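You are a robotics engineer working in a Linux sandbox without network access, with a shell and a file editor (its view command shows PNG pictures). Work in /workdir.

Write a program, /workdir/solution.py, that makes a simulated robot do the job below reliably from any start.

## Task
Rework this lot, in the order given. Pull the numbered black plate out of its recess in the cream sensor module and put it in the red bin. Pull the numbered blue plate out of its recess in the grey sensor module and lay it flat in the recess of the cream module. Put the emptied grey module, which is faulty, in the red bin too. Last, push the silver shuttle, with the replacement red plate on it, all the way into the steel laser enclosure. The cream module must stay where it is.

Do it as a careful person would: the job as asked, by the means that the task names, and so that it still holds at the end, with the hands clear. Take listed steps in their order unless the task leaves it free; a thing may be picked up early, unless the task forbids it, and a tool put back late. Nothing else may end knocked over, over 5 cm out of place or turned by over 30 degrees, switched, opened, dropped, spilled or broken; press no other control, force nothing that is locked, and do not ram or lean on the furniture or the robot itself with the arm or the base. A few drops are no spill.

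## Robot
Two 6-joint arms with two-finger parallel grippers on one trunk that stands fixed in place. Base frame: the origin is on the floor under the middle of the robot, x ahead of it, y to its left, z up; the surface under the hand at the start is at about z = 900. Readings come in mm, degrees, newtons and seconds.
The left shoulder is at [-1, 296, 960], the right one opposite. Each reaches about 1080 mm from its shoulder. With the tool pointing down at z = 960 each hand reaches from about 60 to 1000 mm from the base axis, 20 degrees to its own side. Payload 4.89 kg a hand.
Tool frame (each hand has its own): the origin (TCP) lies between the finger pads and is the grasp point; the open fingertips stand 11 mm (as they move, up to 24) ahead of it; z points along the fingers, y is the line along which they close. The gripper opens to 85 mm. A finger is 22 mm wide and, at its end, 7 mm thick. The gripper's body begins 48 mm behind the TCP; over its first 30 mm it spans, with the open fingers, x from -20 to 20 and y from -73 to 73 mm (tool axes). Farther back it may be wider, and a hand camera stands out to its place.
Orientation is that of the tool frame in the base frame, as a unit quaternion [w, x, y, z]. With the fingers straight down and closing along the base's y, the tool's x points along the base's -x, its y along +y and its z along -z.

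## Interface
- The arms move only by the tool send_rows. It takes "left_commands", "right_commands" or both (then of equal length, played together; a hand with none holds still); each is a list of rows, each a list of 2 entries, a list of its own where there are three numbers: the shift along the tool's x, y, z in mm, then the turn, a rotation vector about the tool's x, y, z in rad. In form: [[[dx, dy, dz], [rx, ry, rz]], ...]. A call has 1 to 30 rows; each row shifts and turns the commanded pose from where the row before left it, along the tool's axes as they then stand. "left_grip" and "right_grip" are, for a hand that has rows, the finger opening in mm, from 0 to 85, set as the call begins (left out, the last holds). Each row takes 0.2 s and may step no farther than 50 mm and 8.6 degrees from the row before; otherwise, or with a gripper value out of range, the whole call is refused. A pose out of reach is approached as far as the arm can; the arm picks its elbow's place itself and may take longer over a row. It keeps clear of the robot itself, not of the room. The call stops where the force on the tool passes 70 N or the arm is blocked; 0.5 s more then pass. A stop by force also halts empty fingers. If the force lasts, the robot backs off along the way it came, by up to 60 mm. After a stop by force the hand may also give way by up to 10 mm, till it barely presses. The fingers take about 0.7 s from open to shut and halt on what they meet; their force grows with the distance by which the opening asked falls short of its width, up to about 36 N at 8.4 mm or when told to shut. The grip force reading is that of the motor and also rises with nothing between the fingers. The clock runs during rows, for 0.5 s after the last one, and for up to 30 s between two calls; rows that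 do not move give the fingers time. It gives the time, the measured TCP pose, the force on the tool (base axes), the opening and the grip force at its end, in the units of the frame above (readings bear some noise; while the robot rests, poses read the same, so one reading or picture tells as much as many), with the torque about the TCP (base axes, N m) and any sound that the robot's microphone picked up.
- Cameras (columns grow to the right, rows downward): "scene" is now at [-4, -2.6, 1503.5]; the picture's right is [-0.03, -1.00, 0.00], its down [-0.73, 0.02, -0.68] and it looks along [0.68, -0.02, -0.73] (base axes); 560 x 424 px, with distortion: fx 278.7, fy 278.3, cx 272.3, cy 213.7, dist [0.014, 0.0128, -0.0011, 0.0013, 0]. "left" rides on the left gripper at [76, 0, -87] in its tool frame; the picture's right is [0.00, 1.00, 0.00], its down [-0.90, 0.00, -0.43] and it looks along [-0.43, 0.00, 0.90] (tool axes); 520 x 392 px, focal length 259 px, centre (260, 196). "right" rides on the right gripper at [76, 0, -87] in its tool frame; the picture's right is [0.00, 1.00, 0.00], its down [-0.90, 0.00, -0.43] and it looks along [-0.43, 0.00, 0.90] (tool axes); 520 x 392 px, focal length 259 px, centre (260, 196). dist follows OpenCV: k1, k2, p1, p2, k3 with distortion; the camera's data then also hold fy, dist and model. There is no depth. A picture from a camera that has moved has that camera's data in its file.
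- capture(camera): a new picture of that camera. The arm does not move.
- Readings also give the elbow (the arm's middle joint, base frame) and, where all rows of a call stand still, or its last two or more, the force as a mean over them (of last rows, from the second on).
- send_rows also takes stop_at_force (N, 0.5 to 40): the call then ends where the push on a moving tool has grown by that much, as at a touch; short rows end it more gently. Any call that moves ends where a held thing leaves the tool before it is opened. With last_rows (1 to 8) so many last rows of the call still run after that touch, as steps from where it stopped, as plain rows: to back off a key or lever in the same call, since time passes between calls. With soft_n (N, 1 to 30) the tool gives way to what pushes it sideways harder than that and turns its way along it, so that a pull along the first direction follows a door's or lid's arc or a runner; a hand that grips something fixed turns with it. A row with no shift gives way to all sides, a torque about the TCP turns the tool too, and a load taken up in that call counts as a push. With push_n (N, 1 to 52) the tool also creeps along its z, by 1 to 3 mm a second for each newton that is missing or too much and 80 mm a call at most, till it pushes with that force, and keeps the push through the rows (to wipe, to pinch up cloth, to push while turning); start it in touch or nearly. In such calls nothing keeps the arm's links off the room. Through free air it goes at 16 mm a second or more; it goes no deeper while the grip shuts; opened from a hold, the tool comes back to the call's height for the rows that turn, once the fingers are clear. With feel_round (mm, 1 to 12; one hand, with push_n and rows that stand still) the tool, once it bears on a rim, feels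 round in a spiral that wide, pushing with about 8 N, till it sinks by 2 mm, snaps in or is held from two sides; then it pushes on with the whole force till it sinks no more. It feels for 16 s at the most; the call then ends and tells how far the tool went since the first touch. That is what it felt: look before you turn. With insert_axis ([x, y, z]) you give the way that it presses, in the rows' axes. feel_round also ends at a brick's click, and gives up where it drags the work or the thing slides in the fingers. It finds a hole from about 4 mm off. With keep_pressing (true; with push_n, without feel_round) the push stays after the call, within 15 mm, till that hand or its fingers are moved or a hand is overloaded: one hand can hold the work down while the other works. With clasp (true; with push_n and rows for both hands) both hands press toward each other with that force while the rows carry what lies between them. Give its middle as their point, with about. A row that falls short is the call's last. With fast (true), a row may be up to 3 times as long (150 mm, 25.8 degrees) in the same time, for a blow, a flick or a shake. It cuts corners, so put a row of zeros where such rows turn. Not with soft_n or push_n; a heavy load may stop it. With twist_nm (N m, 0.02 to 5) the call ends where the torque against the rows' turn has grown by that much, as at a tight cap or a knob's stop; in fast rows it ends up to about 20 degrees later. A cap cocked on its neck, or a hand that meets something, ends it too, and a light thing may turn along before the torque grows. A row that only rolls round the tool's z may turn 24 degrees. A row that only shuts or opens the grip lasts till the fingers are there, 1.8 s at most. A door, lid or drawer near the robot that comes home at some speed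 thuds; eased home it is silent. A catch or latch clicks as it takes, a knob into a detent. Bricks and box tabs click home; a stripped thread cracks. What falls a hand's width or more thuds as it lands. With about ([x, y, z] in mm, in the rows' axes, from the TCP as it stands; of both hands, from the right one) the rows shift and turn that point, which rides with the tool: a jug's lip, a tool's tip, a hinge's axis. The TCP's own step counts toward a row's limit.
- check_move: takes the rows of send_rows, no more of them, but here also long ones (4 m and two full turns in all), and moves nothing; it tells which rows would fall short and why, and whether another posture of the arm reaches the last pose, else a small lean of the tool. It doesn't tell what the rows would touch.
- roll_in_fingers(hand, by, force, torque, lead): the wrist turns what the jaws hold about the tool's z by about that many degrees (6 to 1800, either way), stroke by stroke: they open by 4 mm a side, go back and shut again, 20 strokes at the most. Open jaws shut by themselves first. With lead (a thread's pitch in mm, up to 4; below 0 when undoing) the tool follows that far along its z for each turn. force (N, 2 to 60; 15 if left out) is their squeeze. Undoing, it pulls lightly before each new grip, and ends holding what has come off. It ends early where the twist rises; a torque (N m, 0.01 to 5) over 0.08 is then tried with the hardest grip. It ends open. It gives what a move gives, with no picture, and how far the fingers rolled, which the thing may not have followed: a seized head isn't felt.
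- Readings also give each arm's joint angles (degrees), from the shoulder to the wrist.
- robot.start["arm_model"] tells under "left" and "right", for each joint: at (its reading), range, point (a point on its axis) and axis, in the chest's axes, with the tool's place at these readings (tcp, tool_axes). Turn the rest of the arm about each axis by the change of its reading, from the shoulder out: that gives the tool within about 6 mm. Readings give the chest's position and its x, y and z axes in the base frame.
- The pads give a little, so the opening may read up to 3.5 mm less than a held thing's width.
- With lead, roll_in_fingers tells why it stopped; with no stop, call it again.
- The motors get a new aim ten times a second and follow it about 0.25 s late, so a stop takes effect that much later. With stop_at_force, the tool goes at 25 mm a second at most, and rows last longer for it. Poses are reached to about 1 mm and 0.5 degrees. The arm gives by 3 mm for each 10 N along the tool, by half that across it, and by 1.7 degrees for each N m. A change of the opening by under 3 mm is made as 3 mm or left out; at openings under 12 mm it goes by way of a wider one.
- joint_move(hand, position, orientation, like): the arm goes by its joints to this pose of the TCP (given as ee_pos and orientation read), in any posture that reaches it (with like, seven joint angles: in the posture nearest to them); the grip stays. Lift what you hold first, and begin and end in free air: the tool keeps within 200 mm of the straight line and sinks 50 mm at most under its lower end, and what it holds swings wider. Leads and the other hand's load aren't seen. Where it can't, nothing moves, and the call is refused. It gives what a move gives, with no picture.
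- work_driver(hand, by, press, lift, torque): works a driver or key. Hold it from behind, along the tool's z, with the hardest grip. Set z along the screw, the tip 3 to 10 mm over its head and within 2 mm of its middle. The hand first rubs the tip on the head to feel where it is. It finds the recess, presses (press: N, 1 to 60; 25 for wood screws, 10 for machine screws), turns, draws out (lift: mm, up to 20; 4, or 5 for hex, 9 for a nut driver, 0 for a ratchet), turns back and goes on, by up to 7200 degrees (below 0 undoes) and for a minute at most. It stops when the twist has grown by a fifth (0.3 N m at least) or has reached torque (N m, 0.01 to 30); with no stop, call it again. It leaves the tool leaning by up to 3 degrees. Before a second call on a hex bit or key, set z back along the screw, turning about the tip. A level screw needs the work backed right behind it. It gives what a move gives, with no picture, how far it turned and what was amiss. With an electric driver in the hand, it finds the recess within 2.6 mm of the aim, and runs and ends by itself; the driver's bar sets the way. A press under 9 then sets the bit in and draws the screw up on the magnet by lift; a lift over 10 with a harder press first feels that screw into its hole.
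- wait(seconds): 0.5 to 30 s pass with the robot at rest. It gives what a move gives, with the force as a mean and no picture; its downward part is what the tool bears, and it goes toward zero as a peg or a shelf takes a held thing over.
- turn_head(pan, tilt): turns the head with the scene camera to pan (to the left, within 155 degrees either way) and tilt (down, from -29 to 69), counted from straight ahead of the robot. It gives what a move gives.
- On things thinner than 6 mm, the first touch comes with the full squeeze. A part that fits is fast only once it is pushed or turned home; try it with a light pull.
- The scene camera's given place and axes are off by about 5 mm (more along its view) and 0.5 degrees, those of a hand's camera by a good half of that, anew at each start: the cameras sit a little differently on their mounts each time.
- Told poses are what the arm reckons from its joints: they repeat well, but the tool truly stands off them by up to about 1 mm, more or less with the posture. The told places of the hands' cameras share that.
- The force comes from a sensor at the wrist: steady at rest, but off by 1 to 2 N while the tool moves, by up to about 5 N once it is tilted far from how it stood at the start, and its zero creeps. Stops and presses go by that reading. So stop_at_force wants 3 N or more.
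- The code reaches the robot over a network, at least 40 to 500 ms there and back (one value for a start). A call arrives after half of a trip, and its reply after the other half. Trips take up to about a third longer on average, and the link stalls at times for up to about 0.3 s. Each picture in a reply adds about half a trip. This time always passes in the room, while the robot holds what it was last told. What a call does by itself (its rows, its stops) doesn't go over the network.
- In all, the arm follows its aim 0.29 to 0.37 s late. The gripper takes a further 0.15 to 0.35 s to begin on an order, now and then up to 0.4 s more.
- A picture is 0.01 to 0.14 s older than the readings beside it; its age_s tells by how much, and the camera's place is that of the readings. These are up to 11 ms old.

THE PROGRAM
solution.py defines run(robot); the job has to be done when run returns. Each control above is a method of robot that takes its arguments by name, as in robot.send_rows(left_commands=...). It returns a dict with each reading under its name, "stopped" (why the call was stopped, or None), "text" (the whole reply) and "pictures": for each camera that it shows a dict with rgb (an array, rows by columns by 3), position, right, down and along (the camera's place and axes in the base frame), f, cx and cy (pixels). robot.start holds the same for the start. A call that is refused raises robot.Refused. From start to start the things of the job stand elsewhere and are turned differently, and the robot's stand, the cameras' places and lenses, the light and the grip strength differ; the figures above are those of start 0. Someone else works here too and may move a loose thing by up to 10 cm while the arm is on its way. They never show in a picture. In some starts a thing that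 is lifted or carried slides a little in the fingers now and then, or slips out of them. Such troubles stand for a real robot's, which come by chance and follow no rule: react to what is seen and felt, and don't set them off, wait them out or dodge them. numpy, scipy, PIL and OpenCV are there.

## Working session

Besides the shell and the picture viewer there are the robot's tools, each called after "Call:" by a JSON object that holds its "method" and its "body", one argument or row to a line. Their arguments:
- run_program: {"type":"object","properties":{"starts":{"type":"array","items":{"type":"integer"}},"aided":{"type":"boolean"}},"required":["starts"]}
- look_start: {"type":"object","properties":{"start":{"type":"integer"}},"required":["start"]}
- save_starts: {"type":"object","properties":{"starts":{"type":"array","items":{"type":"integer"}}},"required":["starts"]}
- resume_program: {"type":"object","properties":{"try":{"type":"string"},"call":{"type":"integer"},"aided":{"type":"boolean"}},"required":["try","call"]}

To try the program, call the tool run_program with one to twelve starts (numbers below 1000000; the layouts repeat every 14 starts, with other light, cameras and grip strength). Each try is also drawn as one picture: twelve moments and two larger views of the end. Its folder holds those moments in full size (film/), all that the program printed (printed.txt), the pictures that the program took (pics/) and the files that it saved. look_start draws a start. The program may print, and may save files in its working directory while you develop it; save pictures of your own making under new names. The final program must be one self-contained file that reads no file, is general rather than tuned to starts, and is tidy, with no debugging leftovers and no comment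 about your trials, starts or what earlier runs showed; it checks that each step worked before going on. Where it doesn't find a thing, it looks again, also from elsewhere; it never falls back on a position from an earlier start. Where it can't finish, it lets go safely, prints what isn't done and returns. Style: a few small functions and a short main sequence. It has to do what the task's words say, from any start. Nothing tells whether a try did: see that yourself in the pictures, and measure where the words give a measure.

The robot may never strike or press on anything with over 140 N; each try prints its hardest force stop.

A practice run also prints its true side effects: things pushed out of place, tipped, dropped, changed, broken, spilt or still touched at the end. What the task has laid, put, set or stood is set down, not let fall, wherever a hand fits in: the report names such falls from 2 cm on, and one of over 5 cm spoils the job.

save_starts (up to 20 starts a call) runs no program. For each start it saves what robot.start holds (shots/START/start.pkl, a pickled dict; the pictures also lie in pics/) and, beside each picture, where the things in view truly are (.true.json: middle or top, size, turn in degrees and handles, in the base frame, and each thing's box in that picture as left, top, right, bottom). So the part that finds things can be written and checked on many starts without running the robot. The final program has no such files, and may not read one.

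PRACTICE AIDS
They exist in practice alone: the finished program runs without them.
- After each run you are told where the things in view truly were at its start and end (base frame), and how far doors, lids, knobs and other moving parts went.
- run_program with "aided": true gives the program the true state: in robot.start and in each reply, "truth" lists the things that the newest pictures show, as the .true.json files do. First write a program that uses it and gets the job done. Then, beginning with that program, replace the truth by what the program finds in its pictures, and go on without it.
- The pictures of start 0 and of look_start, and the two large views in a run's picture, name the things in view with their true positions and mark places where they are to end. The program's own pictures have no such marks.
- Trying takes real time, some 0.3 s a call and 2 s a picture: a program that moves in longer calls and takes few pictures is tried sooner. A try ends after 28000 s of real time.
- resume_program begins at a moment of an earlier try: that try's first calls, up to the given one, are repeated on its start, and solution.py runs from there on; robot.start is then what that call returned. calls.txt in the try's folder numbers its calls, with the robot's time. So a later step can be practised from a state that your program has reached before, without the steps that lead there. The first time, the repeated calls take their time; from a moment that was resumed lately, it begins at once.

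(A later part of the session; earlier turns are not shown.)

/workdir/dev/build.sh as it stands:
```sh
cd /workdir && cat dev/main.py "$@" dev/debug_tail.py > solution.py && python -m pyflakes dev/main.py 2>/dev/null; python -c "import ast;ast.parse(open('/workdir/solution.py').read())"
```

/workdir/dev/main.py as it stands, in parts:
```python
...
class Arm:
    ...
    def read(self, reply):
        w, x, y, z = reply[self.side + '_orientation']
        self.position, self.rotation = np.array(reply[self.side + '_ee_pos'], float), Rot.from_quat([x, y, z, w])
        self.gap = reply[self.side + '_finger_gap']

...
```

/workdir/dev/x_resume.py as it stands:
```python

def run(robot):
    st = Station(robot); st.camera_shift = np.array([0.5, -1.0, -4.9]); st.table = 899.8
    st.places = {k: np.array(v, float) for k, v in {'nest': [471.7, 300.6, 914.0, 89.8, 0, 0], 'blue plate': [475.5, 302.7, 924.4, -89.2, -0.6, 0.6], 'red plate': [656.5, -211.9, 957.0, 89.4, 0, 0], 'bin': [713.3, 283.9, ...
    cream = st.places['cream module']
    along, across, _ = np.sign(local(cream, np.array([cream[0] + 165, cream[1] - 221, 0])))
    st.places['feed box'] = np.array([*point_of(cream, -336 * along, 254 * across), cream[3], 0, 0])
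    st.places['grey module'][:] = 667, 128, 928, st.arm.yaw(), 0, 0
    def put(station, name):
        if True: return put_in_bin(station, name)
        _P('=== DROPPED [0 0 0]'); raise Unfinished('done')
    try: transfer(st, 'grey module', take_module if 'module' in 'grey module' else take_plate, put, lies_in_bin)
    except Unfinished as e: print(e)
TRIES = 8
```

Call:
{"method": "resume_program", "body": {
  "try": "048_start175",
  "call": 549,
  "aided": true
}}

```text
start 175: the program ran to its end; ended at 1351 s after 33 calls; force stops 0; side effects: marked was dropped, not set down; marked plate was let fall 10 cm into its place; picture: runs/059_start175/film.png
truly, at the start (base frame, mm): marked plate middle [475.0, 301.0, 923.0], turned -90.0 degrees; reject bin middle [702.0, 280.0, 945.0], turned 167.0 degrees; marked plate middle [640.0, 80.0, 925.0], turned -90.0 degrees; recess of the cream module top [475.0, 301.0, 922.0], turned -90.0 degrees; sensor module middle [640.0, 80.0, 913.0], turned -90.0 degrees; marking shuttle middle [661.0, -184.0, 948.0], slid to 150.0 (shut 0.0, open 150.0); sensor module middle [475.0, 301.0, 911.0], turned -90.0 degrees; laser shutter middle [664.0, -281.0, 1098.0], slid to 99.2 (shut 0.0, open 100.0); right lid screw of the cream module middle [475.0, 237.0, 928.0], turned to 0.0 degrees (shut 0.0, open 1800.0); blank plate middle [660.0, -220.0, 955.0], turned -90.0 degrees
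truly, at the end (base frame, mm): marked plate middle [701.0, 253.0, 905.0], turned -5.0 degrees; reject bin middle [712.0, 279.0, 945.0], turned 168.0 degrees; marked plate middle [474.0, 302.0, 923.0], turned -90.0 degrees; recess of the cream module top [473.0, 301.0, 922.0], turned -90.0 degrees; sensor module middle [713.0, 281.0, 920.0], turned -102.0 degrees; marking shuttle middle [661.0, -184.0, 948.0], slid to 150.0 (shut 0.0, open 150.0); sensor module middle [473.0, 301.0, 911.0], turned -90.0 degrees; right lid screw of the grey module middle [700.0, 219.0, 939.0], turned to 0.0 degrees (shut 0.0, open 1800.0); left lid screw of the grey module middle [726.0, 344.0, 934.0], turned to 0.0 degrees (shut 0.0, open 1800.0); right lid screw of the cream module middle [473.0, 237.0, 928.0], turned to 0.0 degrees (shut 0.0, open 1800.0); electric screwdriver middle [925.0, 31.0, 1102.0], turned -90.0 degrees; blue slotted tray middle [647.0, 617.0, 930.0], turned -90.0 degrees; black feed box middle [729.0, 637.0, 935.0], turned -90.0 degrees
truly, parts that move: marking shuttle slides from 0 (shut) to 150 (open) mm: 150 at the start, 150 to 150 on the way, 150 at the end; laser shutter slides from 0 (shut) to 100 (open) mm: 99.2 at the start, 99.2 to 99.2 on the way, 99.2 at the end; right lid screw of the cream module turns from 0 (shut) to 1800 (open) degrees: 0 at the start, 0 to 0 on the way, 0 at the end; left lid screw of the cream module turns from 0 (shut) to 1800 (open) degrees: 0 at the start, 0 to 0 on the way, 0 at the end; left lid screw of the grey module turns from 0 (shut) to 1800 (open) degrees: 0 at the start, 0 to 0 on the way, 0 at the end; right lid screw of the grey module turns from 0 (shut) to 1800 (open) degrees: 0 at the start, 0 to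 0 on the way, 0 at the end
```

```bash
cd /workdir && cat runs/059_start175/log.txt | cut -c1-200; grep -n "DROP\|Slipped" runs/045_start170/log.txt | tail -3; sed -n 125,135p runs/045_start170/calls.txt; python dev/short.py 047_start170
```

```text
1286.1   #0 fit bin [712.8 281.8 989.8 258.4   0.0   0.0] score 0.75 0.69 err [ 0.8  2.8 -0.2] yaw 0.4 tilt 0
1290.2   #1 fit grey module [675.7 126.1 927.9 -24.7   0.0   0.0] score 0.73 err [0.7 1.1 1.4] yaw 0.3 tilt 0
1290.2 lies_in_bin grey module
1290.2 lies_in_bin -> False
1290.2 take_module grey module 0
1290.2 push_clear grey module 0
1302.8     stop touch  [692.8 158.8 927.5] gap 0.0 F [0.5, 1.8, 0.2]
1306.3 push_clear -> True
1306.3 take_module -> False
1310.8   #2 fit bin [713.1 281.9 989.8 258.4   0.0   0.0] score 0.77 0.68 err [ 1.1  2.9 -0.2] yaw 0.4 tilt 0
1315.1   #3 fit grey module [663.5 101.2 928.2 -26.4   0.0   0.0] score 0.74 err [0.5 1.2 1.7] yaw -0.4 tilt 0
1315.1 lies_in_bin grey module
1315.1 lies_in_bin -> False
1315.1 take_module grey module 0
1315.1 push_clear grey module 0
1315.1 push_clear -> False
1320.5   #4 fit grey module [663.0 101.2 928.3 -26.4   0.0   0.0] score 0.78 err [0.0 1.2 1.8] yaw -0.4 tilt 0
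1325.8     hold True gap 54.0 tip 912.4
1325.8 take_module -> True
1325.8 put_in_bin grey module
1325.8 beside_bin grey module
1329.3   #5 foot 1.0 [-2.5 -0.2  0.0 -0.0] hand [663.9 111.4 985.2]
1329.3   #5 fit grey module [662.7 111.7 980.2 -11.7  -0.8   0.8] score 0.71 0.71 err [-0.3  1.7  0.7] yaw 0.3 tilt 1
1340.7     stop touch  [713.0 280.7 939.7] gap 54.0 F [0.3, 0.7, -0.2]
1347.2   #6 fit bin [713.1 281.9 989.8 258.4   0.0   0.0] score 0.78 0.67 err [ 1.1  2.9 -0.2] yaw 0.4 tilt 0
1349.7   #7 fit grey module None score 0.72 
1349.7   #7 fit grey module [ 714.2  283.0  936.5 -101.9    0.0    0.0] score 0.71 0.71 0.47 0.39 err [1.2 2.0 3.0] yaw 0.1 tilt 2
1349.7 lies_in_bin grey module
1349.7 lies_in_bin -> True
35:  82.1 put_in_bin RAISED Slipped()
116: 207.0 put_in_bin RAISED Slipped()
125 199.9 s send_rows
126 201.8 s send_rows
127 204.9 s send_rows
128 205.0 s capture
129 207.0 s send_rows
130 209.3 s send_rows
131 209.3 s capture
132 212.0 s send_rows
133 212.0 s capture
134 214.6 s send_rows
135 214.6 s capture
## 047_start170
210 BIN 726,152,266
216 AT grey  #2 [672, 14, 956, 169] s0.92 T90 ERR[-2, 2, 15] | push_clear
239 AT grey  #4 [597, 29, 956, 169] s0.89 T90 ERR[-2, 1, 16] | h24.1 | take_module | foot 0.99
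267 AT grey  #8 [725, 140, 964, -94] s0.88 T90 ERR[1, 1, 16] | lies_in_bin
```

```bash
cd /workdir && python dev/mkresume.py 045_start170 209.3 'grey module' 8 put && sed -n 112,118p runs/045_start170/log.txt | cut -c1-200; sed -i "s/^    def put(station, name):/    st.places['grey module'][:] = 672, 30, 928, st.arm.yaw(), 0, 0\n    def put(station, name):/" dev/x_resume.py && sh dev/build.sh dev/x_resume.py
```

```text
call 131
 199.9 beside_bin grey module
 204.9   #33 foot 1.0 [-1.0  1.0  0.0  0.0] hand [ 701.5  -25.5 1044.5]
 204.9   #33 fit grey module [ 699.3  -25.1 1039.9   -3.5   -5.3   -0.6] score 0.58 0.58 err [-3.7  0.9  7.4] yaw 0.5 tilt 1
 207.0     stop stopped in row 6 (left hand): the held thing left the tool; the comman  [ 711.6   54.3 1045.6] gap 1.9 F [0.7, 0.0, 0.3]
 207.0 put_in_bin RAISED Slipped()
 209.3   #34 fit bin [726.7 151.6 989.8 266.3   0.0   0.0] score 0.71 0.68 err [-0.3  2.6 -0.2] yaw 0.3 tilt 0
 212.0   #35 fit grey module None score 0.36 
```

Call:
{"method": "resume_program", "body": {
  "try": "045_start170",
  "call": 131,
  "aided": true
}}

```text
start 170: the program ran to its end; ended at 269 s after 34 calls; force stops 0; side effects: none; picture: runs/060_start170/film.png
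truly, at the start (base frame, mm): marked plate middle [425.0, 251.0, 923.0], turned -90.0 degrees; reject bin middle [727.0, 149.0, 945.0], turned 176.0 degrees; marked plate middle [590.0, 30.0, 925.0], turned -90.0 degrees; recess of the cream module top [425.0, 251.0, 922.0], turned -90.0 degrees; sensor module middle [590.0, 30.0, 913.0], turned -90.0 degrees; marking shuttle middle [611.0, -234.0, 948.0], slid to 150.0 (shut 0.0, open 150.0); sensor module middle [425.0, 251.0, 911.0], turned -90.0 degrees; laser shutter middle [614.0, -331.0, 1098.0], slid to 99.2 (shut 0.0, open 100.0); left lid screw of the cream module middle [425.0, 315.0, 928.0], turned to 0.0 degrees (shut 0.0, open 1800.0); right lid screw of the cream module middle [425.0, 187.0, 928.0], turned to 0.0 degrees (shut 0.0, open 1800.0); blank plate middle [610.0, -270.0, 955.0], turned -90.0 degrees; blue slotted tray middle [597.0, 567.0, 930.0], turned -90.0 degrees
truly, at the end (base frame, mm): marked plate middle [727.0, 152.0, 905.0], turned -4.0 degrees; reject bin middle [727.0, 149.0, 945.0], turned 176.0 degrees; marked plate middle [425.0, 251.0, 923.0], turned -90.0 degrees; recess of the cream module top [424.0, 251.0, 922.0], turned -90.0 degrees; sensor module middle [725.0, 150.0, 934.0], turned -94.0 degrees; marking shuttle middle [611.0, -234.0, 948.0], slid to 150.0 (shut 0.0, open 150.0); sensor module middle [424.0, 251.0, 911.0], turned -90.0 degrees; right lid screw of the grey module middle [705.0, 87.0, 934.0], turned to 0.0 degrees (shut 0.0, open 1800.0); left lid screw of the grey module middle [713.0, 215.0, 934.0], turned to 0.0 degrees (shut 0.0, open 1800.0); electric screwdriver middle [875.0, -19.0, 1102.0], turned -90.0 degrees; screwdriver cord middle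 [1038.0, -86.0, 1226.0]; laser shutter middle [614.0, -331.0, 1098.0], slid to 99.2 (shut 0.0, open 100.0); blank plate middle [610.0, -270.0, 955.0], turned -90.0 degrees
truly, parts that move: marking shuttle slides from 0 (shut) to 150 (open) mm: 150 at the start, 150 to 150 on the way, 150 at the end; laser shutter slides from 0 (shut) to 100 (open) mm: 99.2 at the start, 99.2 to 99.2 on the way, 99.2 at the end; left lid screw of the cream module turns from 0 (shut) to 1800 (open) degrees: 0 at the start, 0 to 0 on the way, 0 at the end; right lid screw of the cream module turns from 0 (shut) to 1800 (open) degrees: 0 at the start, 0 to 0 on the way, 0 at the end; right lid screw of the grey module turns from 0 (shut) to 1800 (open) degrees: 0 at the start, 0 to 0 on the way, 0 at the end; left lid screw of the grey module turns from 0 (shut) to 1800 (open) degrees: 0 at the start, 0 to 0 on the way, 0 at the end
```

```bash
cd /workdir && cp dev/main.py dev/main_v6.py && sh dev/build.sh
```

```text
(no output)
```

Call:
{"method": "run_program", "body": {
  "starts": [200,201,202,203,204,205,206,207,208,209],
  "aided": true
}}

```text
start 200: the program ran to its end; ended at 355 s after 195 calls; force stops 0; side effects: none; picture: runs/061_start200/film.png
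truly, at the start (base frame, mm): marked plate middle [425.0, 251.0, 923.0], turned -90.0 degrees; reject bin middle [737.0, 283.0, 945.0], turned -80.0 degrees; marked plate middle [590.0, 30.0, 925.0], turned -90.0 degrees; recess of the cream module top [425.0, 251.0, 922.0], turned -90.0 degrees; sensor module middle [590.0, 30.0, 913.0], turned -90.0 degrees; marking shuttle middle [611.0, -234.0, 948.0], slid to 150.0 (shut 0.0, open 150.0); sensor module middle [425.0, 251.0, 911.0], turned -90.0 degrees; right lid screw of the cream module middle [425.0, 187.0, 928.0], turned to 0.0 degrees (shut 0.0, open 1800.0); laser shutter middle [614.0, -331.0, 1098.0], slid to 99.2 (shut 0.0, open 100.0); blank plate middle [610.0, -270.0, 955.0], turned -90.0 degrees; blue slotted tray middle [597.0, 567.0, 930.0], turned -90.0 degrees
truly, at the end (base frame, mm): marked plate middle [737.0, 283.0, 905.0], turned -80.0 degrees; reject bin middle [737.0, 283.0, 945.0], turned -80.0 degrees; marked plate middle [426.0, 251.0, 923.0], turned -90.0 degrees; recess of the cream module top [425.0, 251.0, 922.0], turned -90.0 degrees; sensor module middle [738.0, 283.0, 920.0], turned 10.0 degrees; marking shuttle middle [611.0, -384.0, 948.0], slid to -0.0 (shut 0.0, open 150.0); sensor module middle [425.0, 251.0, 911.0], turned -90.0 degrees; laser shutter middle [614.0, -331.0, 1098.0], slid to 99.2 (shut 0.0, open 100.0); electric screwdriver middle [875.0, -19.0, 1102.0], turned -90.0 degrees
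truly, parts that move: marking shuttle slides from 0 (shut) to 150 (open) mm: 150 at the start, -0 to 150 on the way, -0 at the end; right lid screw of the cream module turns from 0 (shut) to 1800 (open) degrees: 0 at the start, 0 to 0 on the way, 0 at the end; laser shutter slides from 0 (shut) to 100 (open) mm: 99.2 at the start, 99.2 to 99.2 on the way, 99.2 at the end; left lid screw of the cream module turns from 0 (shut) to 1800 (open) degrees: 0 at the start, 0 to 0 on the way, 0 at the end; left lid screw of the grey module turns from 0 (shut) to 1800 (open) degrees: 0 at the start, 0 to 0 on the way, 0 at the end; right lid screw of the grey module turns from 0 (shut) to 1800 (open) degrees: 0 at the start, 0 to 0 on the way, 0 at the end

start 201: the program ran to its end; ended at 281 s after 172 calls; force stops 0; side effects: none; picture: runs/061_start201/film.png
truly, at the start (base frame, mm): marked plate middle [425.0, 201.0, 923.0], turned -90.0 degrees; reject bin middle [730.0, 235.0, 945.0], turned 58.0 degrees; marked plate middle [590.0, -20.0, 925.0], turned -90.0 degrees; recess of the cream module top [425.0, 201.0, 922.0], turned -90.0 degrees; sensor module middle [590.0, -20.0, 913.0], turned -90.0 degrees; marking shuttle middle [611.0, -284.0, 948.0], slid to 150.0 (shut 0.0, open 150.0); sensor module middle [425.0, 201.0, 911.0], turned -90.0 degrees; laser shutter middle [614.0, -381.0, 1098.0], slid to 99.2 (shut 0.0, open 100.0); right lid screw of the cream module middle [425.0, 137.0, 928.0], turned to 0.0 degrees (shut 0.0, open 1800.0); left lid screw of the cream module middle [425.0, 265.0, 928.0], turned to 0.0 degrees (shut 0.0, open 1800.0); blank plate middle [610.0, -320.0, 955.0], turned -90.0 degrees
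truly, at the end (base frame, mm): reject bin middle [730.0, 235.0, 945.0], turned 58.0 degrees; marked plate middle [425.0, 201.0, 923.0], turned -90.0 degrees; recess of the cream module top [425.0, 201.0, 922.0], turned -90.0 degrees; sensor module middle [730.0, 235.0, 920.0], turned -32.0 degrees; marking shuttle middle [611.0, -434.0, 948.0], slid to -0.0 (shut 0.0, open 150.0); sensor module middle [425.0, 201.0, 911.0], turned -90.0 degrees; laser shutter middle [614.0, -381.0, 1098.0], slid to 99.2 (shut 0.0, open 100.0)
truly, parts that move: marking shuttle slides from 0 (shut) to 150 (open) mm: 150 at the start, -0 to 150 on the way, -0 at the end; laser shutter slides from 0 (shut) to 100 (open) mm: 99.2 at the start, 99.2 to 99.2 on the way, 99.2 at the end; right lid screw of the cream module turns from 0 (shut) to 1800 (open) degrees: 0 at the start, 0 to 0 on the way, 0 at the end; left lid screw of the cream module turns from 0 (shut) to 1800 (open) degrees: 0 at the start, 0 to 0 on the way, 0 at the end; left lid screw of the grey module turns from 0 (shut) to 1800 (open) degrees: 0 at the start, 0 to 0 on the way, 0 at the end; right lid screw of the grey module turns from 0 (shut) to 1800 (open) degrees: 0 at the start, 0 to 0 on the way, 0 at the end

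start 202: the program ran to its end; ended at 287 s after 141 calls; force stops 0; side effects: none; picture: runs/061_start202/film.png
truly, at the start (base frame, mm): marked plate middle [475.0, 201.0, 923.0], turned -90.0 degrees; reject bin middle [807.0, 261.0, 945.0], turned 88.0 degrees; marked plate middle [640.0, -20.0, 925.0], turned -90.0 degrees; recess of the cream module top [475.0, 201.0, 922.0], turned -90.0 degrees; sensor module middle [640.0, -20.0, 913.0], turned -90.0 degrees; marking shuttle middle [661.0, -284.0, 948.0], slid to 150.0 (shut 0.0, open 150.0); sensor module middle [475.0, 201.0, 911.0], turned -90.0 degrees; laser shutter middle [664.0, -381.0, 1098.0], slid to 99.2 (shut 0.0, open 100.0); left lid screw of the cream module middle [475.0, 265.0, 928.0], turned to 0.0 degrees (shut 0.0, open 1800.0); right lid screw of the cream module middle [475.0, 137.0, 928.0], turned to 0.0 degrees (shut 0.0, open 1800.0); blank plate middle [660.0, -320.0, 955.0], turned -90.0 degrees; blue slotted tray middle [647.0, 517.0, 930.0], turned -90.0 degrees
truly, at the end (base frame, mm): reject bin middle [807.0, 261.0, 945.0], turned 88.0 degrees; marked plate middle [475.0, 203.0, 923.0], turned -90.0 degrees; recess of the cream module top [475.0, 201.0, 922.0], turned -90.0 degrees; sensor module middle [807.0, 262.0, 920.0], turned -2.0 degrees; marking shuttle middle [661.0, -434.0, 948.0], slid to -0.0 (shut 0.0, open 150.0); sensor module middle [475.0, 201.0, 911.0], turned -90.0 degrees
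truly, parts that move: marking shuttle slides from 0 (shut) to 150 (open) mm: 150 at the start, -0 to 150 on the way, -0 at the end; laser shutter slides from 0 (shut) to 100 (open) mm: 99.2 at the start, 99.2 to 99.2 on the way, 99.2 at the end; left lid screw of the cream module turns from 0 (shut) to 1800 (open) degrees: 0 at the start, 0 to 0 on the way, 0 at the end; right lid screw of the cream module turns from 0 (shut) to 1800 (open) degrees: 0 at the start, 0 to 0 on the way, 0 at the end; right lid screw of the grey module turns from 0 (shut) to 1800 (open) degrees: 0 at the start, 0 to 0 on the way, 0 at the end; left lid screw of the grey module turns from 0 (shut) to 1800 (open) degrees: 0 at the start, 0 to 0 on the way, 0 at the end

start 203: the program ran to its end; ended at 241 s after 141 calls; force stops 0; side effects: none; picture: runs/061_start203/film.png
truly, at the start (base frame, mm): marked plate middle [475.0, 301.0, 923.0], turned -90.0 degrees; reject bin middle [702.0, 280.0, 945.0], turned 167.0 degrees; marked plate middle [640.0, 80.0, 925.0], turned -90.0 degrees; recess of the cream module top [475.0, 301.0, 922.0], turned -90.0 degrees; sensor module middle [640.0, 80.0, 913.0], turned -90.0 degrees; marking shuttle middle [661.0, -184.0, 948.0], slid to 150.0 (shut 0.0, open 150.0); sensor module middle [475.0, 301.0, 911.0], turned -90.0 degrees; right lid screw of the cream module middle [475.0, 237.0, 928.0], turned to 0.0 degrees (shut 0.0, open 1800.0); left lid screw of the cream module middle [475.0, 365.0, 928.0], turned to 0.0 degrees (shut 0.0, open 1800.0); laser shutter middle [664.0, -281.0, 1098.0], slid to 99.2 (shut 0.0, open 100.0)
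truly, at the end (base frame, mm): reject bin middle [702.0, 280.0, 945.0], turned 167.0 degrees; marked plate middle [475.0, 302.0, 923.0], turned -90.0 degrees; recess of the cream module top [475.0, 301.0, 922.0], turned -90.0 degrees; sensor module middle [701.0, 279.0, 920.0], turned -103.0 degrees; marking shuttle middle [661.0, -334.0, 948.0], slid to -0.0 (shut 0.0, open 150.0); sensor module middle [475.0, 301.0, 911.0], turned -90.0 degrees; laser shutter middle [664.0, -281.0, 1098.0], slid to 99.2 (shut 0.0, open 100.0)
truly, parts that move: marking shuttle slides from 0 (shut) to 150 (open) mm: 150 at the start, -0 to 150 on the way, -0 at the end; right lid screw of the cream module turns from 0 (shut) to 1800 (open) degrees: 0 at the start, 0 to 0 on the way, 0 at the end; left lid screw of the cream module turns from 0 (shut) to 1800 (open) degrees: 0 at the start, 0 to 0 on the way, 0 at the end; laser shutter slides from 0 (shut) to 100 (open) mm: 99.2 at the start, 99.2 to 99.2 on the way, 99.2 at the end; left lid screw of the grey module turns from 0 (shut) to 1800 (open) degrees: 0 at the start, 0 to 0 on the way, 0 at the end; right lid screw of the grey module turns from 0 (shut) to 1800 (open) degrees: 0 at the start, 0 to 0 on the way, 0 at the end

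start 204: the program ran to its end; ended at 345 s after 185 calls; force stops 0; side effects: none; picture: runs/061_start204/film.png
truly, at the start (base frame, mm): marked plate middle [425.0, 251.0, 923.0], turned -90.0 degrees; reject bin middle [619.0, 240.0, 945.0], turned -41.0 degrees; marked plate middle [590.0, 30.0, 925.0], turned -90.0 degrees; recess of the cream module top [425.0, 251.0, 922.0], turned -90.0 degrees; sensor module middle [590.0, 30.0, 913.0], turned -90.0 degrees; marking shuttle middle [611.0, -234.0, 948.0], slid to 150.0 (shut 0.0, open 150.0); sensor module middle [425.0, 251.0, 911.0], turned -90.0 degrees; laser shutter middle [614.0, -331.0, 1098.0], slid to 99.2 (shut 0.0, open 100.0); right lid screw of the cream module middle [425.0, 187.0, 928.0], turned to 0.0 degrees (shut 0.0, open 1800.0); left lid screw of the cream module middle [425.0, 315.0, 928.0], turned to 0.0 degrees (shut 0.0, open 1800.0); blank plate middle [610.0, -270.0, 955.0], turned -90.0 degrees; electric screwdriver middle [875.0, -19.0, 1102.0], turned -90.0 degrees
truly, at the end (base frame, mm): marked plate middle [618.0, 238.0, 905.0], turned -41.0 degrees; reject bin middle [619.0, 240.0, 945.0], turned -41.0 degrees; marked plate middle [426.0, 251.0, 923.0], turned -90.0 degrees; recess of the cream module top [426.0, 251.0, 922.0], turned -90.0 degrees; sensor module middle [619.0, 239.0, 920.0], turned 49.0 degrees; marking shuttle middle [611.0, -384.0, 948.0], slid to -0.0 (shut 0.0, open 150.0); sensor module middle [426.0, 251.0, 911.0], turned -90.0 degrees; laser shutter middle [614.0, -331.0, 1098.0], slid to 99.2 (shut 0.0, open 100.0); electric screwdriver middle [875.0, -19.0, 1102.0], turned -90.0 degrees
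truly, parts that move: marking shuttle slides from 0 (shut) to 150 (open) mm: 150 at the start, -0 to 150 on the way, -0 at the end; laser shutter slides from 0 (shut) to 100 (open) mm: 99.2 at the start, 99.2 to 99.2 on the way, 99.2 at the end; right lid screw of the cream module turns from 0 (shut) to 1800 (open) degrees: 0 at the start, 0 to 0 on the way, 0 at the end; left lid screw of the cream module turns from 0 (shut) to 1800 (open) degrees: 0 at the start, 0 to 0 on the way, 0 at the end; left lid screw of the grey module turns from 0 (shut) to 1800 (open) degrees: 0 at the start, 0 to 0 on the way, 0 at the end; right lid screw of the grey module turns from 0 (shut) to 1800 (open) degrees: 0 at the start, 0 to 0 on the way, 0 at the end

start 205: the program ran to its end; ended at 273 s after 166 calls; force stops 0; side effects: none; picture: runs/061_start205/film.png
truly, at the start (base frame, mm): marked plate middle [425.0, 251.0, 923.0], turned -90.0 degrees; reject bin middle [633.0, 259.0, 945.0], turned -103.0 degrees; marked plate middle [590.0, 30.0, 925.0], turned -90.0 degrees; recess of the cream module top [425.0, 251.0, 922.0], turned -90.0 degrees; sensor module middle [590.0, 30.0, 913.0], turned -90.0 degrees; marking shuttle middle [611.0, -234.0, 948.0], slid to 150.0 (shut 0.0, open 150.0); sensor module middle [425.0, 251.0, 911.0], turned -90.0 degrees; laser shutter middle [614.0, -331.0, 1098.0], slid to 99.2 (shut 0.0, open 100.0); blank plate middle [610.0, -270.0, 955.0], turned -90.0 degrees
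truly, at the end (base frame, mm): marked plate middle [630.0, 259.0, 905.0], turned -103.0 degrees; reject bin middle [633.0, 259.0, 945.0], turned -103.0 degrees; marked plate middle [424.0, 250.0, 923.0], turned -90.0 degrees; recess of the cream module top [425.0, 251.0, 922.0], turned -90.0 degrees; sensor module middle [634.0, 258.0, 920.0], turned -13.0 degrees; marking shuttle middle [611.0, -384.0, 948.0], slid to -0.0 (shut 0.0, open 150.0); sensor module middle [425.0, 251.0, 911.0], turned -90.0 degrees; laser shutter middle [614.0, -331.0, 1098.0], slid to 99.2 (shut 0.0, open 100.0); electric screwdriver middle [875.0, -19.0, 1102.0], turned -90.0 degrees
truly, parts that move: marking shuttle slides from 0 (shut) to 150 (open) mm: 150 at the start, 0 to 150 on the way, -0 at the end; laser shutter slides from 0 (shut) to 100 (open) mm: 99.2 at the start, 99.2 to 99.2 on the way, 99.2 at the end; right lid screw of the cream module turns from 0 (shut) to 1800 (open) degrees: 0 at the start, 0 to 0 on the way, 0 at the end; left lid screw of the cream module turns from 0 (shut) to 1800 (open) degrees: 0 at the start, 0 to 0 on the way, 0 at the end; left lid screw of the grey module turns from 0 (shut) to 1800 (open) degrees: 0 at the start, 0 to 0 on the way, 0 at the end; right lid screw of the grey module turns from 0 (shut) to 1800 (open) degrees: 0 at the start, 0 to 0 on the way, 0 at the end

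start 206: the program ran to its end; ended at 292 s after 141 calls; force stops 0; side effects: none; picture: runs/061_start206/film.png
truly, at the start (base frame, mm): marked plate middle [425.0, 251.0, 923.0], turned -90.0 degrees; reject bin middle [740.0, 219.0, 945.0], turned 103.0 degrees; marked plate middle [590.0, 30.0, 925.0], turned -90.0 degrees; recess of the cream module top [425.0, 251.0, 922.0], turned -90.0 degrees; sensor module middle [590.0, 30.0, 913.0], turned -90.0 degrees; marking shuttle middle [611.0, -234.0, 948.0], slid to 150.0 (shut 0.0, open 150.0); sensor module middle [425.0, 251.0, 911.0], turned -90.0 degrees; laser shutter middle [614.0, -331.0, 1098.0], slid to 99.2 (shut 0.0, open 100.0); right lid screw of the cream module middle [425.0, 187.0, 928.0], turned to 0.0 degrees (shut 0.0, open 1800.0); blank plate middle [610.0, -270.0, 955.0], turned -90.0 degrees; electric screwdriver middle [875.0, -19.0, 1102.0], turned -90.0 degrees
truly, at the end (base frame, mm): reject bin middle [740.0, 219.0, 945.0], turned 103.0 degrees; marked plate middle [425.0, 253.0, 923.0], turned -90.0 degrees; recess of the cream module top [426.0, 251.0, 922.0], turned -90.0 degrees; sensor module middle [739.0, 219.0, 920.0], turned 14.0 degrees; marking shuttle middle [611.0, -384.0, 948.0], slid to -0.0 (shut 0.0, open 150.0); sensor module middle [426.0, 251.0, 911.0], turned -90.0 degrees; laser shutter middle [614.0, -331.0, 1098.0], slid to 99.2 (shut 0.0, open 100.0); electric screwdriver middle [875.0, -19.0, 1102.0], turned -90.0 degrees
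truly, parts that move: marking shuttle slides from 0 (shut) to 150 (open) mm: 150 at the start, -0 to 150 on the way, -0 at the end; laser shutter slides from 0 (shut) to 100 (open) mm: 99.2 at the start, 99.2 to 99.2 on the way, 99.2 at the end; right lid screw of the cream module turns from 0 (shut) to 1800 (open) degrees: 0 at the start, 0 to 0 on the way, 0 at the end; left lid screw of the cream module turns from 0 (shut) to 1800 (open) degrees: 0 at the start, 0 to 0 on the way, 0 at the end; left lid screw of the grey module turns from 0 (shut) to 1800 (open) degrees: 0 at the start, 0 to 0 on the way, 0 at the end; right lid screw of the grey module turns from 0 (shut) to 1800 (open) degrees: 0 at the start, 0 to 0 on the way, 0 at the end

start 207: the program ran to its end; ended at 238 s after 141 calls; force stops 0; side effects: none; picture: runs/061_start207/film.png
truly, at the start (base frame, mm): marked plate middle [425.0, 201.0, 923.0], turned -90.0 degrees; reject bin middle [757.0, 157.0, 945.0], turned -142.0 degrees; marked plate middle [590.0, -20.0, 925.0], turned -90.0 degrees; recess of the cream module top [425.0, 201.0, 922.0], turned -90.0 degrees; sensor module middle [590.0, -20.0, 913.0], turned -90.0 degrees; marking shuttle middle [611.0, -284.0, 948.0], slid to 150.0 (shut 0.0, open 150.0); sensor module middle [425.0, 201.0, 911.0], turned -90.0 degrees; laser shutter middle [614.0, -381.0, 1098.0], slid to 99.2 (shut 0.0, open 100.0); right lid screw of the cream module middle [425.0, 137.0, 928.0], turned to 0.0 degrees (shut 0.0, open 1800.0); blank plate middle [610.0, -320.0, 955.0], turned -90.0 degrees
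truly, at the end (base frame, mm): reject bin middle [757.0, 157.0, 945.0], turned -142.0 degrees; marked plate middle [424.0, 201.0, 923.0], turned -90.0 degrees; recess of the cream module top [425.0, 201.0, 922.0], turned -90.0 degrees; sensor module middle [757.0, 157.0, 920.0], turned -52.0 degrees; marking shuttle middle [611.0, -434.0, 948.0], slid to -0.0 (shut 0.0, open 150.0); sensor module middle [425.0, 201.0, 911.0], turned -90.0 degrees; laser shutter middle [614.0, -381.0, 1098.0], slid to 99.2 (shut 0.0, open 100.0)
truly, parts that move: marking shuttle slides from 0 (shut) to 150 (open) mm: 150 at the start, -0 to 150 on the way, -0 at the end; laser shutter slides from 0 (shut) to 100 (open) mm: 99.2 at the start, 99.2 to 99.2 on the way, 99.2 at the end; right lid screw of the cream module turns from 0 (shut) to 1800 (open) degrees: 0 at the start, 0 to 0 on the way, 0 at the end; left lid screw of the cream module turns from 0 (shut) to 1800 (open) degrees: 0 at the start, 0 to 0 on the way, 0 at the end; left lid screw of the grey module turns from 0 (shut) to 1800 (open) degrees: 0 at the start, 0 to 0 on the way, 0 at the end; right lid screw of the grey module turns from 0 (shut) to 1800 (open) degrees: 0 at the start, 0 to 0 on the way, 0 at the end

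start 208: the program ran to its end; ended at 267 s after 153 calls; force stops 0; side effects: none; picture: runs/061_start208/film.png
truly, at the start (base frame, mm): marked plate middle [475.0, 251.0, 923.0], turned -90.0 degrees; reject bin middle [752.0, 286.0, 945.0], turned 133.0 degrees; marked plate middle [640.0, 30.0, 925.0], turned -90.0 degrees; recess of the cream module top [475.0, 251.0, 922.0], turned -90.0 degrees; sensor module middle [640.0, 30.0, 913.0], turned -90.0 degrees; marking shuttle middle [661.0, -234.0, 948.0], slid to 150.0 (shut 0.0, open 150.0); sensor module middle [475.0, 251.0, 911.0], turned -90.0 degrees; laser shutter middle [664.0, -331.0, 1098.0], slid to 99.2 (shut 0.0, open 100.0); right lid screw of the cream module middle [475.0, 187.0, 928.0], turned to 0.0 degrees (shut 0.0, open 1800.0); blank plate middle [660.0, -270.0, 955.0], turned -90.0 degrees
truly, at the end (base frame, mm): reject bin middle [752.0, 286.0, 945.0], turned 133.0 degrees; marked plate middle [476.0, 252.0, 923.0], turned -90.0 degrees; recess of the cream module top [476.0, 251.0, 922.0], turned -90.0 degrees; sensor module middle [752.0, 286.0, 920.0], turned 43.0 degrees; marking shuttle middle [661.0, -384.0, 948.0], slid to -0.0 (shut 0.0, open 150.0); sensor module middle [476.0, 251.0, 911.0], turned -90.0 degrees
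truly, parts that move: marking shuttle slides from 0 (shut) to 150 (open) mm: 150 at the start, -0 to 150 on the way, -0 at the end; laser shutter slides from 0 (shut) to 100 (open) mm: 99.2 at the start, 99.2 to 99.2 on the way, 99.2 at the end; right lid screw of the cream module turns from 0 (shut) to 1800 (open) degrees: 0 at the start, 0 to 0 on the way, 0 at the end; left lid screw of the cream module turns from 0 (shut) to 1800 (open) degrees: 0 at the start, 0 to 0 on the way, 0 at the end; left lid screw of the grey module turns from 0 (shut) to 1800 (open) degrees: 0 at the start, 0 to 0 on the way, 0 at the end; right lid screw of the grey module turns from 0 (shut) to 1800 (open) degrees: 0 at the start, 0 to 0 on the way, 0 at the end

start 209: the program ran to its end; ended at 274 s after 163 calls; force stops 0; side effects: none; picture: runs/061_start209/film.png
truly, at the start (base frame, mm): marked plate middle [475.0, 251.0, 923.0], turned -90.0 degrees; reject bin middle [641.0, 247.0, 945.0], turned 71.0 degrees; marked plate middle [640.0, 30.0, 925.0], turned -90.0 degrees; recess of the cream module top [475.0, 251.0, 922.0], turned -90.0 degrees; sensor module middle [640.0, 30.0, 913.0], turned -90.0 degrees; marking shuttle middle [661.0, -234.0, 948.0], slid to 150.0 (shut 0.0, open 150.0); sensor module middle [475.0, 251.0, 911.0], turned -90.0 degrees; laser shutter middle [664.0, -331.0, 1098.0], slid to 99.2 (shut 0.0, open 100.0); blank plate middle [660.0, -270.0, 955.0], turned -90.0 degrees; right lid screw of the cream module middle [475.0, 187.0, 928.0], turned to 0.0 degrees (shut 0.0, open 1800.0); blue slotted tray middle [647.0, 567.0, 930.0], turned -90.0 degrees
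truly, at the end (base frame, mm): reject bin middle [672.0, 247.0, 945.0], turned 71.0 degrees; marked plate middle [476.0, 251.0, 923.0], turned -90.0 degrees; recess of the cream module top [475.0, 251.0, 922.0], turned -90.0 degrees; sensor module middle [672.0, 247.0, 920.0], turned -19.0 degrees; marking shuttle middle [661.0, -384.0, 948.0], slid to -0.0 (shut 0.0, open 150.0); sensor module middle [475.0, 251.0, 911.0], turned -90.0 degrees
truly, parts that move: marking shuttle slides from 0 (shut) to 150 (open) mm: 150 at the start, -0 to 150 on the way, -0 at the end; laser shutter slides from 0 (shut) to 100 (open) mm: 99.2 at the start, 99.2 to 99.2 on the way, 99.2 at the end; right lid screw of the cream module turns from 0 (shut) to 1800 (open) degrees: 0 at the start, 0 to 0 on the way, 0 at the end; left lid screw of the cream module turns from 0 (shut) to 1800 (open) degrees: 0 at the start, 0 to 0 on the way, 0 at the end; right lid screw of the grey module turns from 0 (shut) to 1800 (open) degrees: 0 at the start, 0 to 0 on the way, 0 at the end; left lid screw of the grey module turns from 0 (shut) to 1800 (open) degrees: 0 at the start, 0 to 0 on the way, 0 at the end
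```

```bash
cd /workdir; python dev/short.py 061_start20{0,1,2,3,4,5,6,7,8,9} | cut -c1-170
```

```text
## 061_start200
36 BIN 736,283,10
43 AT black #6 [425, 250, 923, 90] s0.66
74 AT black #11 [418, 253, 924, -90] s0.65 | h50.0 | foot 1.0
124 AT black #16 [737, 283, 905, -80] s0.59 | lies_in_bin
133 AT blue  #18 [591, 30, 925, 90] s0.69
158 AT blue  #22 [584, 31, 926, -90] s0.69 | h50.0 | SLIP [589 30 964]
188 AT blue  #25 [584, 31, 926, -89] s0.65 | h50.0
230 AT blue  #29 [426, 251, 923, -90] s0.56 | lies_in_recess
246 AT grey  #32 [591, 31, 926, -91] s0.77 | h54.0 | take_module | SLIP [640 68 985]
270 AT grey  #36 [631, 62, 927, -31] s0.77 | h54.0 | take_module | SLIP [631 62 984]
288 AT grey  #39 [631, 64, 927, -31] s0.76 | h54.0 | take_module | foot 1.0
318 AT grey  #43 [738, 283, 933, 10] s0.71 | lies_in_bin
318 push_shuttle
351 withdraw
## 061_start201
35 BIN 728,236,148
41 AT black #6 [424, 201, 924, 90] s0.59
60 AT black #10 [417, 200, 925, -91] s0.61 | h50.1 | foot 1.0
102 AT black #14 [728, 236, 906, -123] s0.47 | lies_in_bin
109 AT blue  #16 [590, -20, 926, 90] s0.58
136 AT blue  #21 [583, -19, 927, -90] s0.61 | h49.5
172 AT blue  #25 [424, 201, 924, -90] s0.53 | lies_in_recess
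185 AT grey  #28 [591, -20, 929, -90] s0.75 | h54.0 | take_module | SLIP [604 77 985]
205 AT grey  #32 [599, 41, 929, 133] s0.75 | h54.0 | take_module | SLIP [598 41 984]
222 AT grey  #35 [598, 40, 929, -47] s0.75 | h54.0 | take_module | foot 1.0
248 AT grey  #39 [729, 235, 936, -32] s0.69 | lies_in_bin
248 push_shuttle
278 withdraw
## 061_start202
38 BIN 803,261,178
46 AT black #6 [475, 201, 924, 90] s0.66
71 AT black #10 [466, 203, 924, -90] s0.66 | h50.1 | foot 0.7
118 AT black #14 [807, 262, 905, -92] s0.56 | lies_in_bin
127 AT blue  #16 [640, -21, 926, 90] s0.65
154 AT blue  #20 [632, -20, 926, -90] s0.67 | h50.1
198 AT blue  #24 [474, 203, 924, -90] s0.61 | lies_in_recess
214 AT grey  #27 [640, -20, 926, -90] s0.79 | h54.0 | take_module | foot 1.0
247 AT grey  #31 [807, 261, 933, -2] s0.72 | lies_in_bin
247 push_shuttle
282 withdraw
## 061_start203
35 BIN 700,280,257
43 AT black #6 [473, 301, 924, 90] s0.55
62 AT black #10 [467, 301, 924, -90] s0.55 | h49.9 | foot 1.0
104 AT black #14 [700, 282, 905, -13] s0.38 | lies_in_bin
111 AT blue  #16 [638, 80, 926, 90] s0.50
131 AT blue  #20 [630, 81, 926, -90] s0.53 | h49.6
167 AT blue  #24 [474, 302, 924, -90] s0.47 | lies_in_recess
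179 AT grey  #27 [639, 80, 929, -90] s0.72 | h54.1 | take_module | foot 0.98
208 AT grey  #31 [700, 280, 936, -103] s0.73 | lies_in_bin
208 push_shuttle
238 withdraw
## 061_start204
32 BIN 618,238,49
39 AT black #6 [425, 251, 924, 90] s0.55
71 AT black #11 [416, 251, 924, -90] s0.58 | h49.9 | SLIP [425 251 972]
109 AT black #15 [425, 250, 924, -89] s0.57
142 AT black #20 [417, 253, 924, -89] s0.55 | h49.9 | foot 1.0
194 AT black #25 [618, 237, 904, -41] s0.39 | lies_in_bin
203 AT blue  #27 [590, 30, 926, 90] s0.53
228 AT blue  #31 [583, 29, 926, -90] s0.54 | h49.9
268 AT blue  #35 [426, 251, 924, -90] s0.48 | lies_in_recess
284 AT grey  #38 [591, 31, 929, -90] s0.72 | h54.0 | take_module | foot 1.0
312 AT grey  #42 [620, 238, 935, 49] s0.72 | lies_in_bin
312 push_shuttle
342 withdraw
## 061_start205
35 BIN 634,258,167
40 AT black #6 [425, 250, 925, 90] s0.50
66 AT black #11 [416, 249, 924, -90] s0.47 | h49.9 | foot 0.87
116 AT black #17 [631, 258, 906, -103] s0.43 | lies_in_bin
126 AT blue  #20 [591, 29, 927, 90] s0.44
146 AT blue  #24 [584, 30, 927, -90] s0.47 | h49.9
183 AT blue  #28 [425, 250, 926, -90] s0.44 | lies_in_recess
197 AT grey  #31 [592, 30, 930, -91] s0.70 | h53.8 | take_module | SLIP [591 30 984]
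214 AT grey  #34 [592, 30, 930, -91] s0.70 | h53.8 | take_module | foot 1.0
241 AT grey  #38 [634, 258, 937, -13] s0.64 | lies_in_bin
241 push_shuttle
270 withdraw
## 061_start206
38 BIN 738,219,193
46 AT black #6 [424, 251, 925, 90] s0.65
71 AT black #10 [416, 252, 925, -90] s0.62 | h50.0 | foot 0.92
118 AT black #14 [738, 218, 907, -77, 0, 6] s0.51 | lies_in_bin
128 AT blue  #16 [589, 30, 927, 90] s0.62
155 AT blue  #20 [582, 30, 928, -90] s0.66 | h50.0
201 AT blue  #24 [424, 253, 925, -90] s0.58 | lies_in_recess
218 AT grey  #27 [590, 31, 930, -90] s0.76 | h54.0 | take_module | foot 0.9
252 AT grey  #31 [738, 219, 936, 14] s0.70 | lies_in_bin
252 push_shuttle
288 withdraw
## 061_start207
35 BIN 757,158,309
38 AT black #5 [425, 201, 924, 90] s0.65
58 AT black #9 [417, 202, 925, -90] s0.67 | h49.9 | foot 1.0
98 AT black #13 [756, 158, 905, 39] s0.48 | lies_in_bin
108 AT blue  #16 [590, -21, 926, 90] s0.65
127 AT blue  #20 [581, -20, 927, -90] s0.63 | h49.9
164 AT blue  #24 [425, 201, 925, -89] s0.56 | lies_in_recess
177 AT grey  #27 [590, -20, 928, -90] s0.75 | h54.1 | take_module | foot 1.0
205 AT grey  #31 [757, 157, 935, -51] s0.74 | lies_in_bin
205 push_shuttle
234 withdraw
## 061_start208
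31 BIN 751,286,223
39 AT black #6 [474, 252, 924, 90] s0.64
62 AT black #10 [466, 253, 925, -90] s0.68 | h49.9 | foot 1.0
101 AT black #14 [750, 286, 906, -47] s0.53 | lies_in_bin
110 AT blue  #16 [640, 31, 927, 90] s0.67
140 AT blue  #21 [632, 31, 927, -90] s0.66 | h49.9
180 AT blue  #25 [474, 254, 925, -90] s0.58 | lies_in_recess
202 AT grey  #29 [641, 32, 928, -90] s0.76 | h54.1 | take_module | foot 1.0
232 AT grey  #33 [752, 287, 935, 43] s0.74 | lies_in_bin
232 push_shuttle
263 withdraw
## 061_start209
36 BIN 639,248,161
43 AT black #6 [476, 251, 925, 90] s0.72
62 BIN 668,248,161 | slide_bin
85 AT black #13 [468, 252, 925, -90] s0.69 | h50.1 | foot 1.0
130 AT black #18 [672, 247, 906, -110] s0.61 | lies_in_bin
137 AT blue  #20 [641, 30, 927, 90] s0.67
163 AT blue  #25 [635, 31, 927, -90] s0.68 | h50.1
200 AT blue  #29 [477, 251, 924, -90] s0.63 | lies_in_recess
213 AT grey  #32 [641, 30, 928, -90] s0.77 | h54.0 | take_module | foot 1.0
241 AT grey  #36 [673, 247, 935, -19] s0.70 | lies_in_bin
241 push_shuttle
271 withdraw
```

```bash
cd /workdir && python - <<'E'
import ast,re
src=open('dev/main.py').read(); t=ast.parse(src)
names=[n.name for n in ast.walk(t) if isinstance(n,(ast.FunctionDef,ast.ClassDef))]+[x.id for n in t.body if isinstance(n,ast.Assign) for tt in n.targets for x in ast.walk(tt) if isinstance(x,ast.Name)]
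for n in names:
    c=len(re.findall(r'\b'+n+r'\b',src))
    if c<2: print('unused',n)
for f in ast.walk(t):
    if isinstance(f,ast.FunctionDef):
        st={x.id for x in ast.walk(f) if isinstance(x,ast.Name) and isinstance(x.ctx,ast.Store)}|{a.arg for a in f.args.args}
        ld={x.id for x in ast.walk(f) if isinstance(x,ast.Name) and isinstance(x.ctx,ast.Load)}
        if st-ld-{'_'}: print(f.name,st-ld-{'_'})
print(sorted([(f.end_lineno-f.lineno+1,f.name) for f in ast.walk(t) if isinstance(f,ast.FunctionDef)])[::-1][:8], len(names))
print([ (i+1,len(l)) for i,l in enumerate(src.split('\n')) if len(l)>130])
print(re.findall(r'.*(?:print\(|open\(|truth|trial|debug).*',src))
E
```

```text
unused run
[(27, 'slide_plate'), (24, 'ways_out'), (20, 'rock_out'), (20, 'move'), (18, 'take_module'), (18, 'put_in_bin'), (18, 'push_shuttle'), (16, 'transfer')] 108
[(230, 132), (563, 131), (634, 131), (674, 131), (683, 132), (781, 133)]
["        print('The blue plate seems to lie in the recess with its number down.')", "        print('What the hand held has slipped out.')", "        print(f'Stopped: {trouble}. Not done: ' + '; '.join(title for _, title in steps) + '.')"]
```

View /workdir/runs/061_start209/film.png

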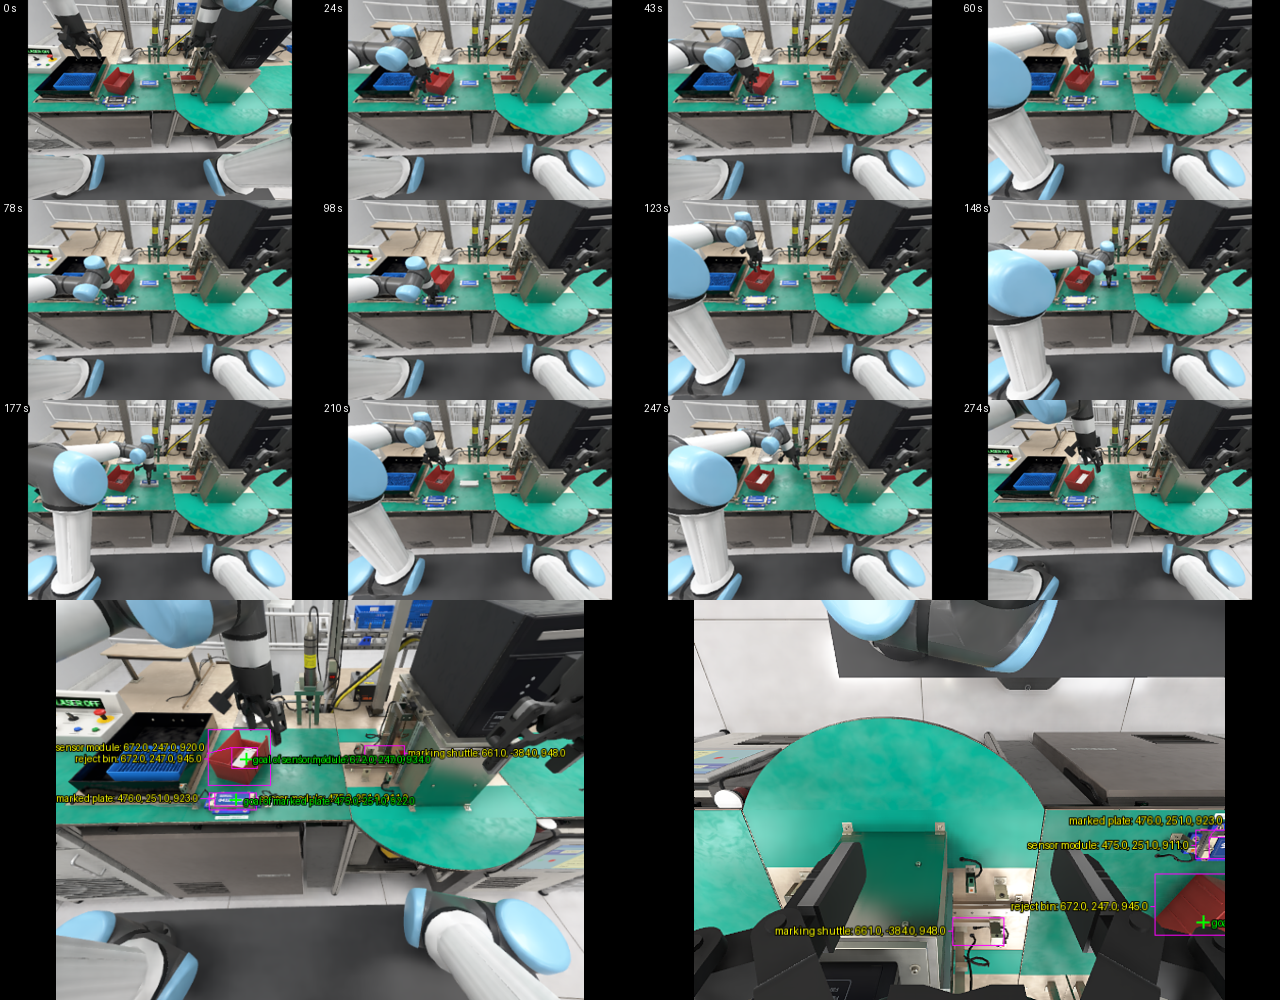

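```bash
cd /workdir && cp dev/main.py solution.py && md5sum solution.py
```

```text
4064a94bb624603e48712ae378b57554  solution.py
```

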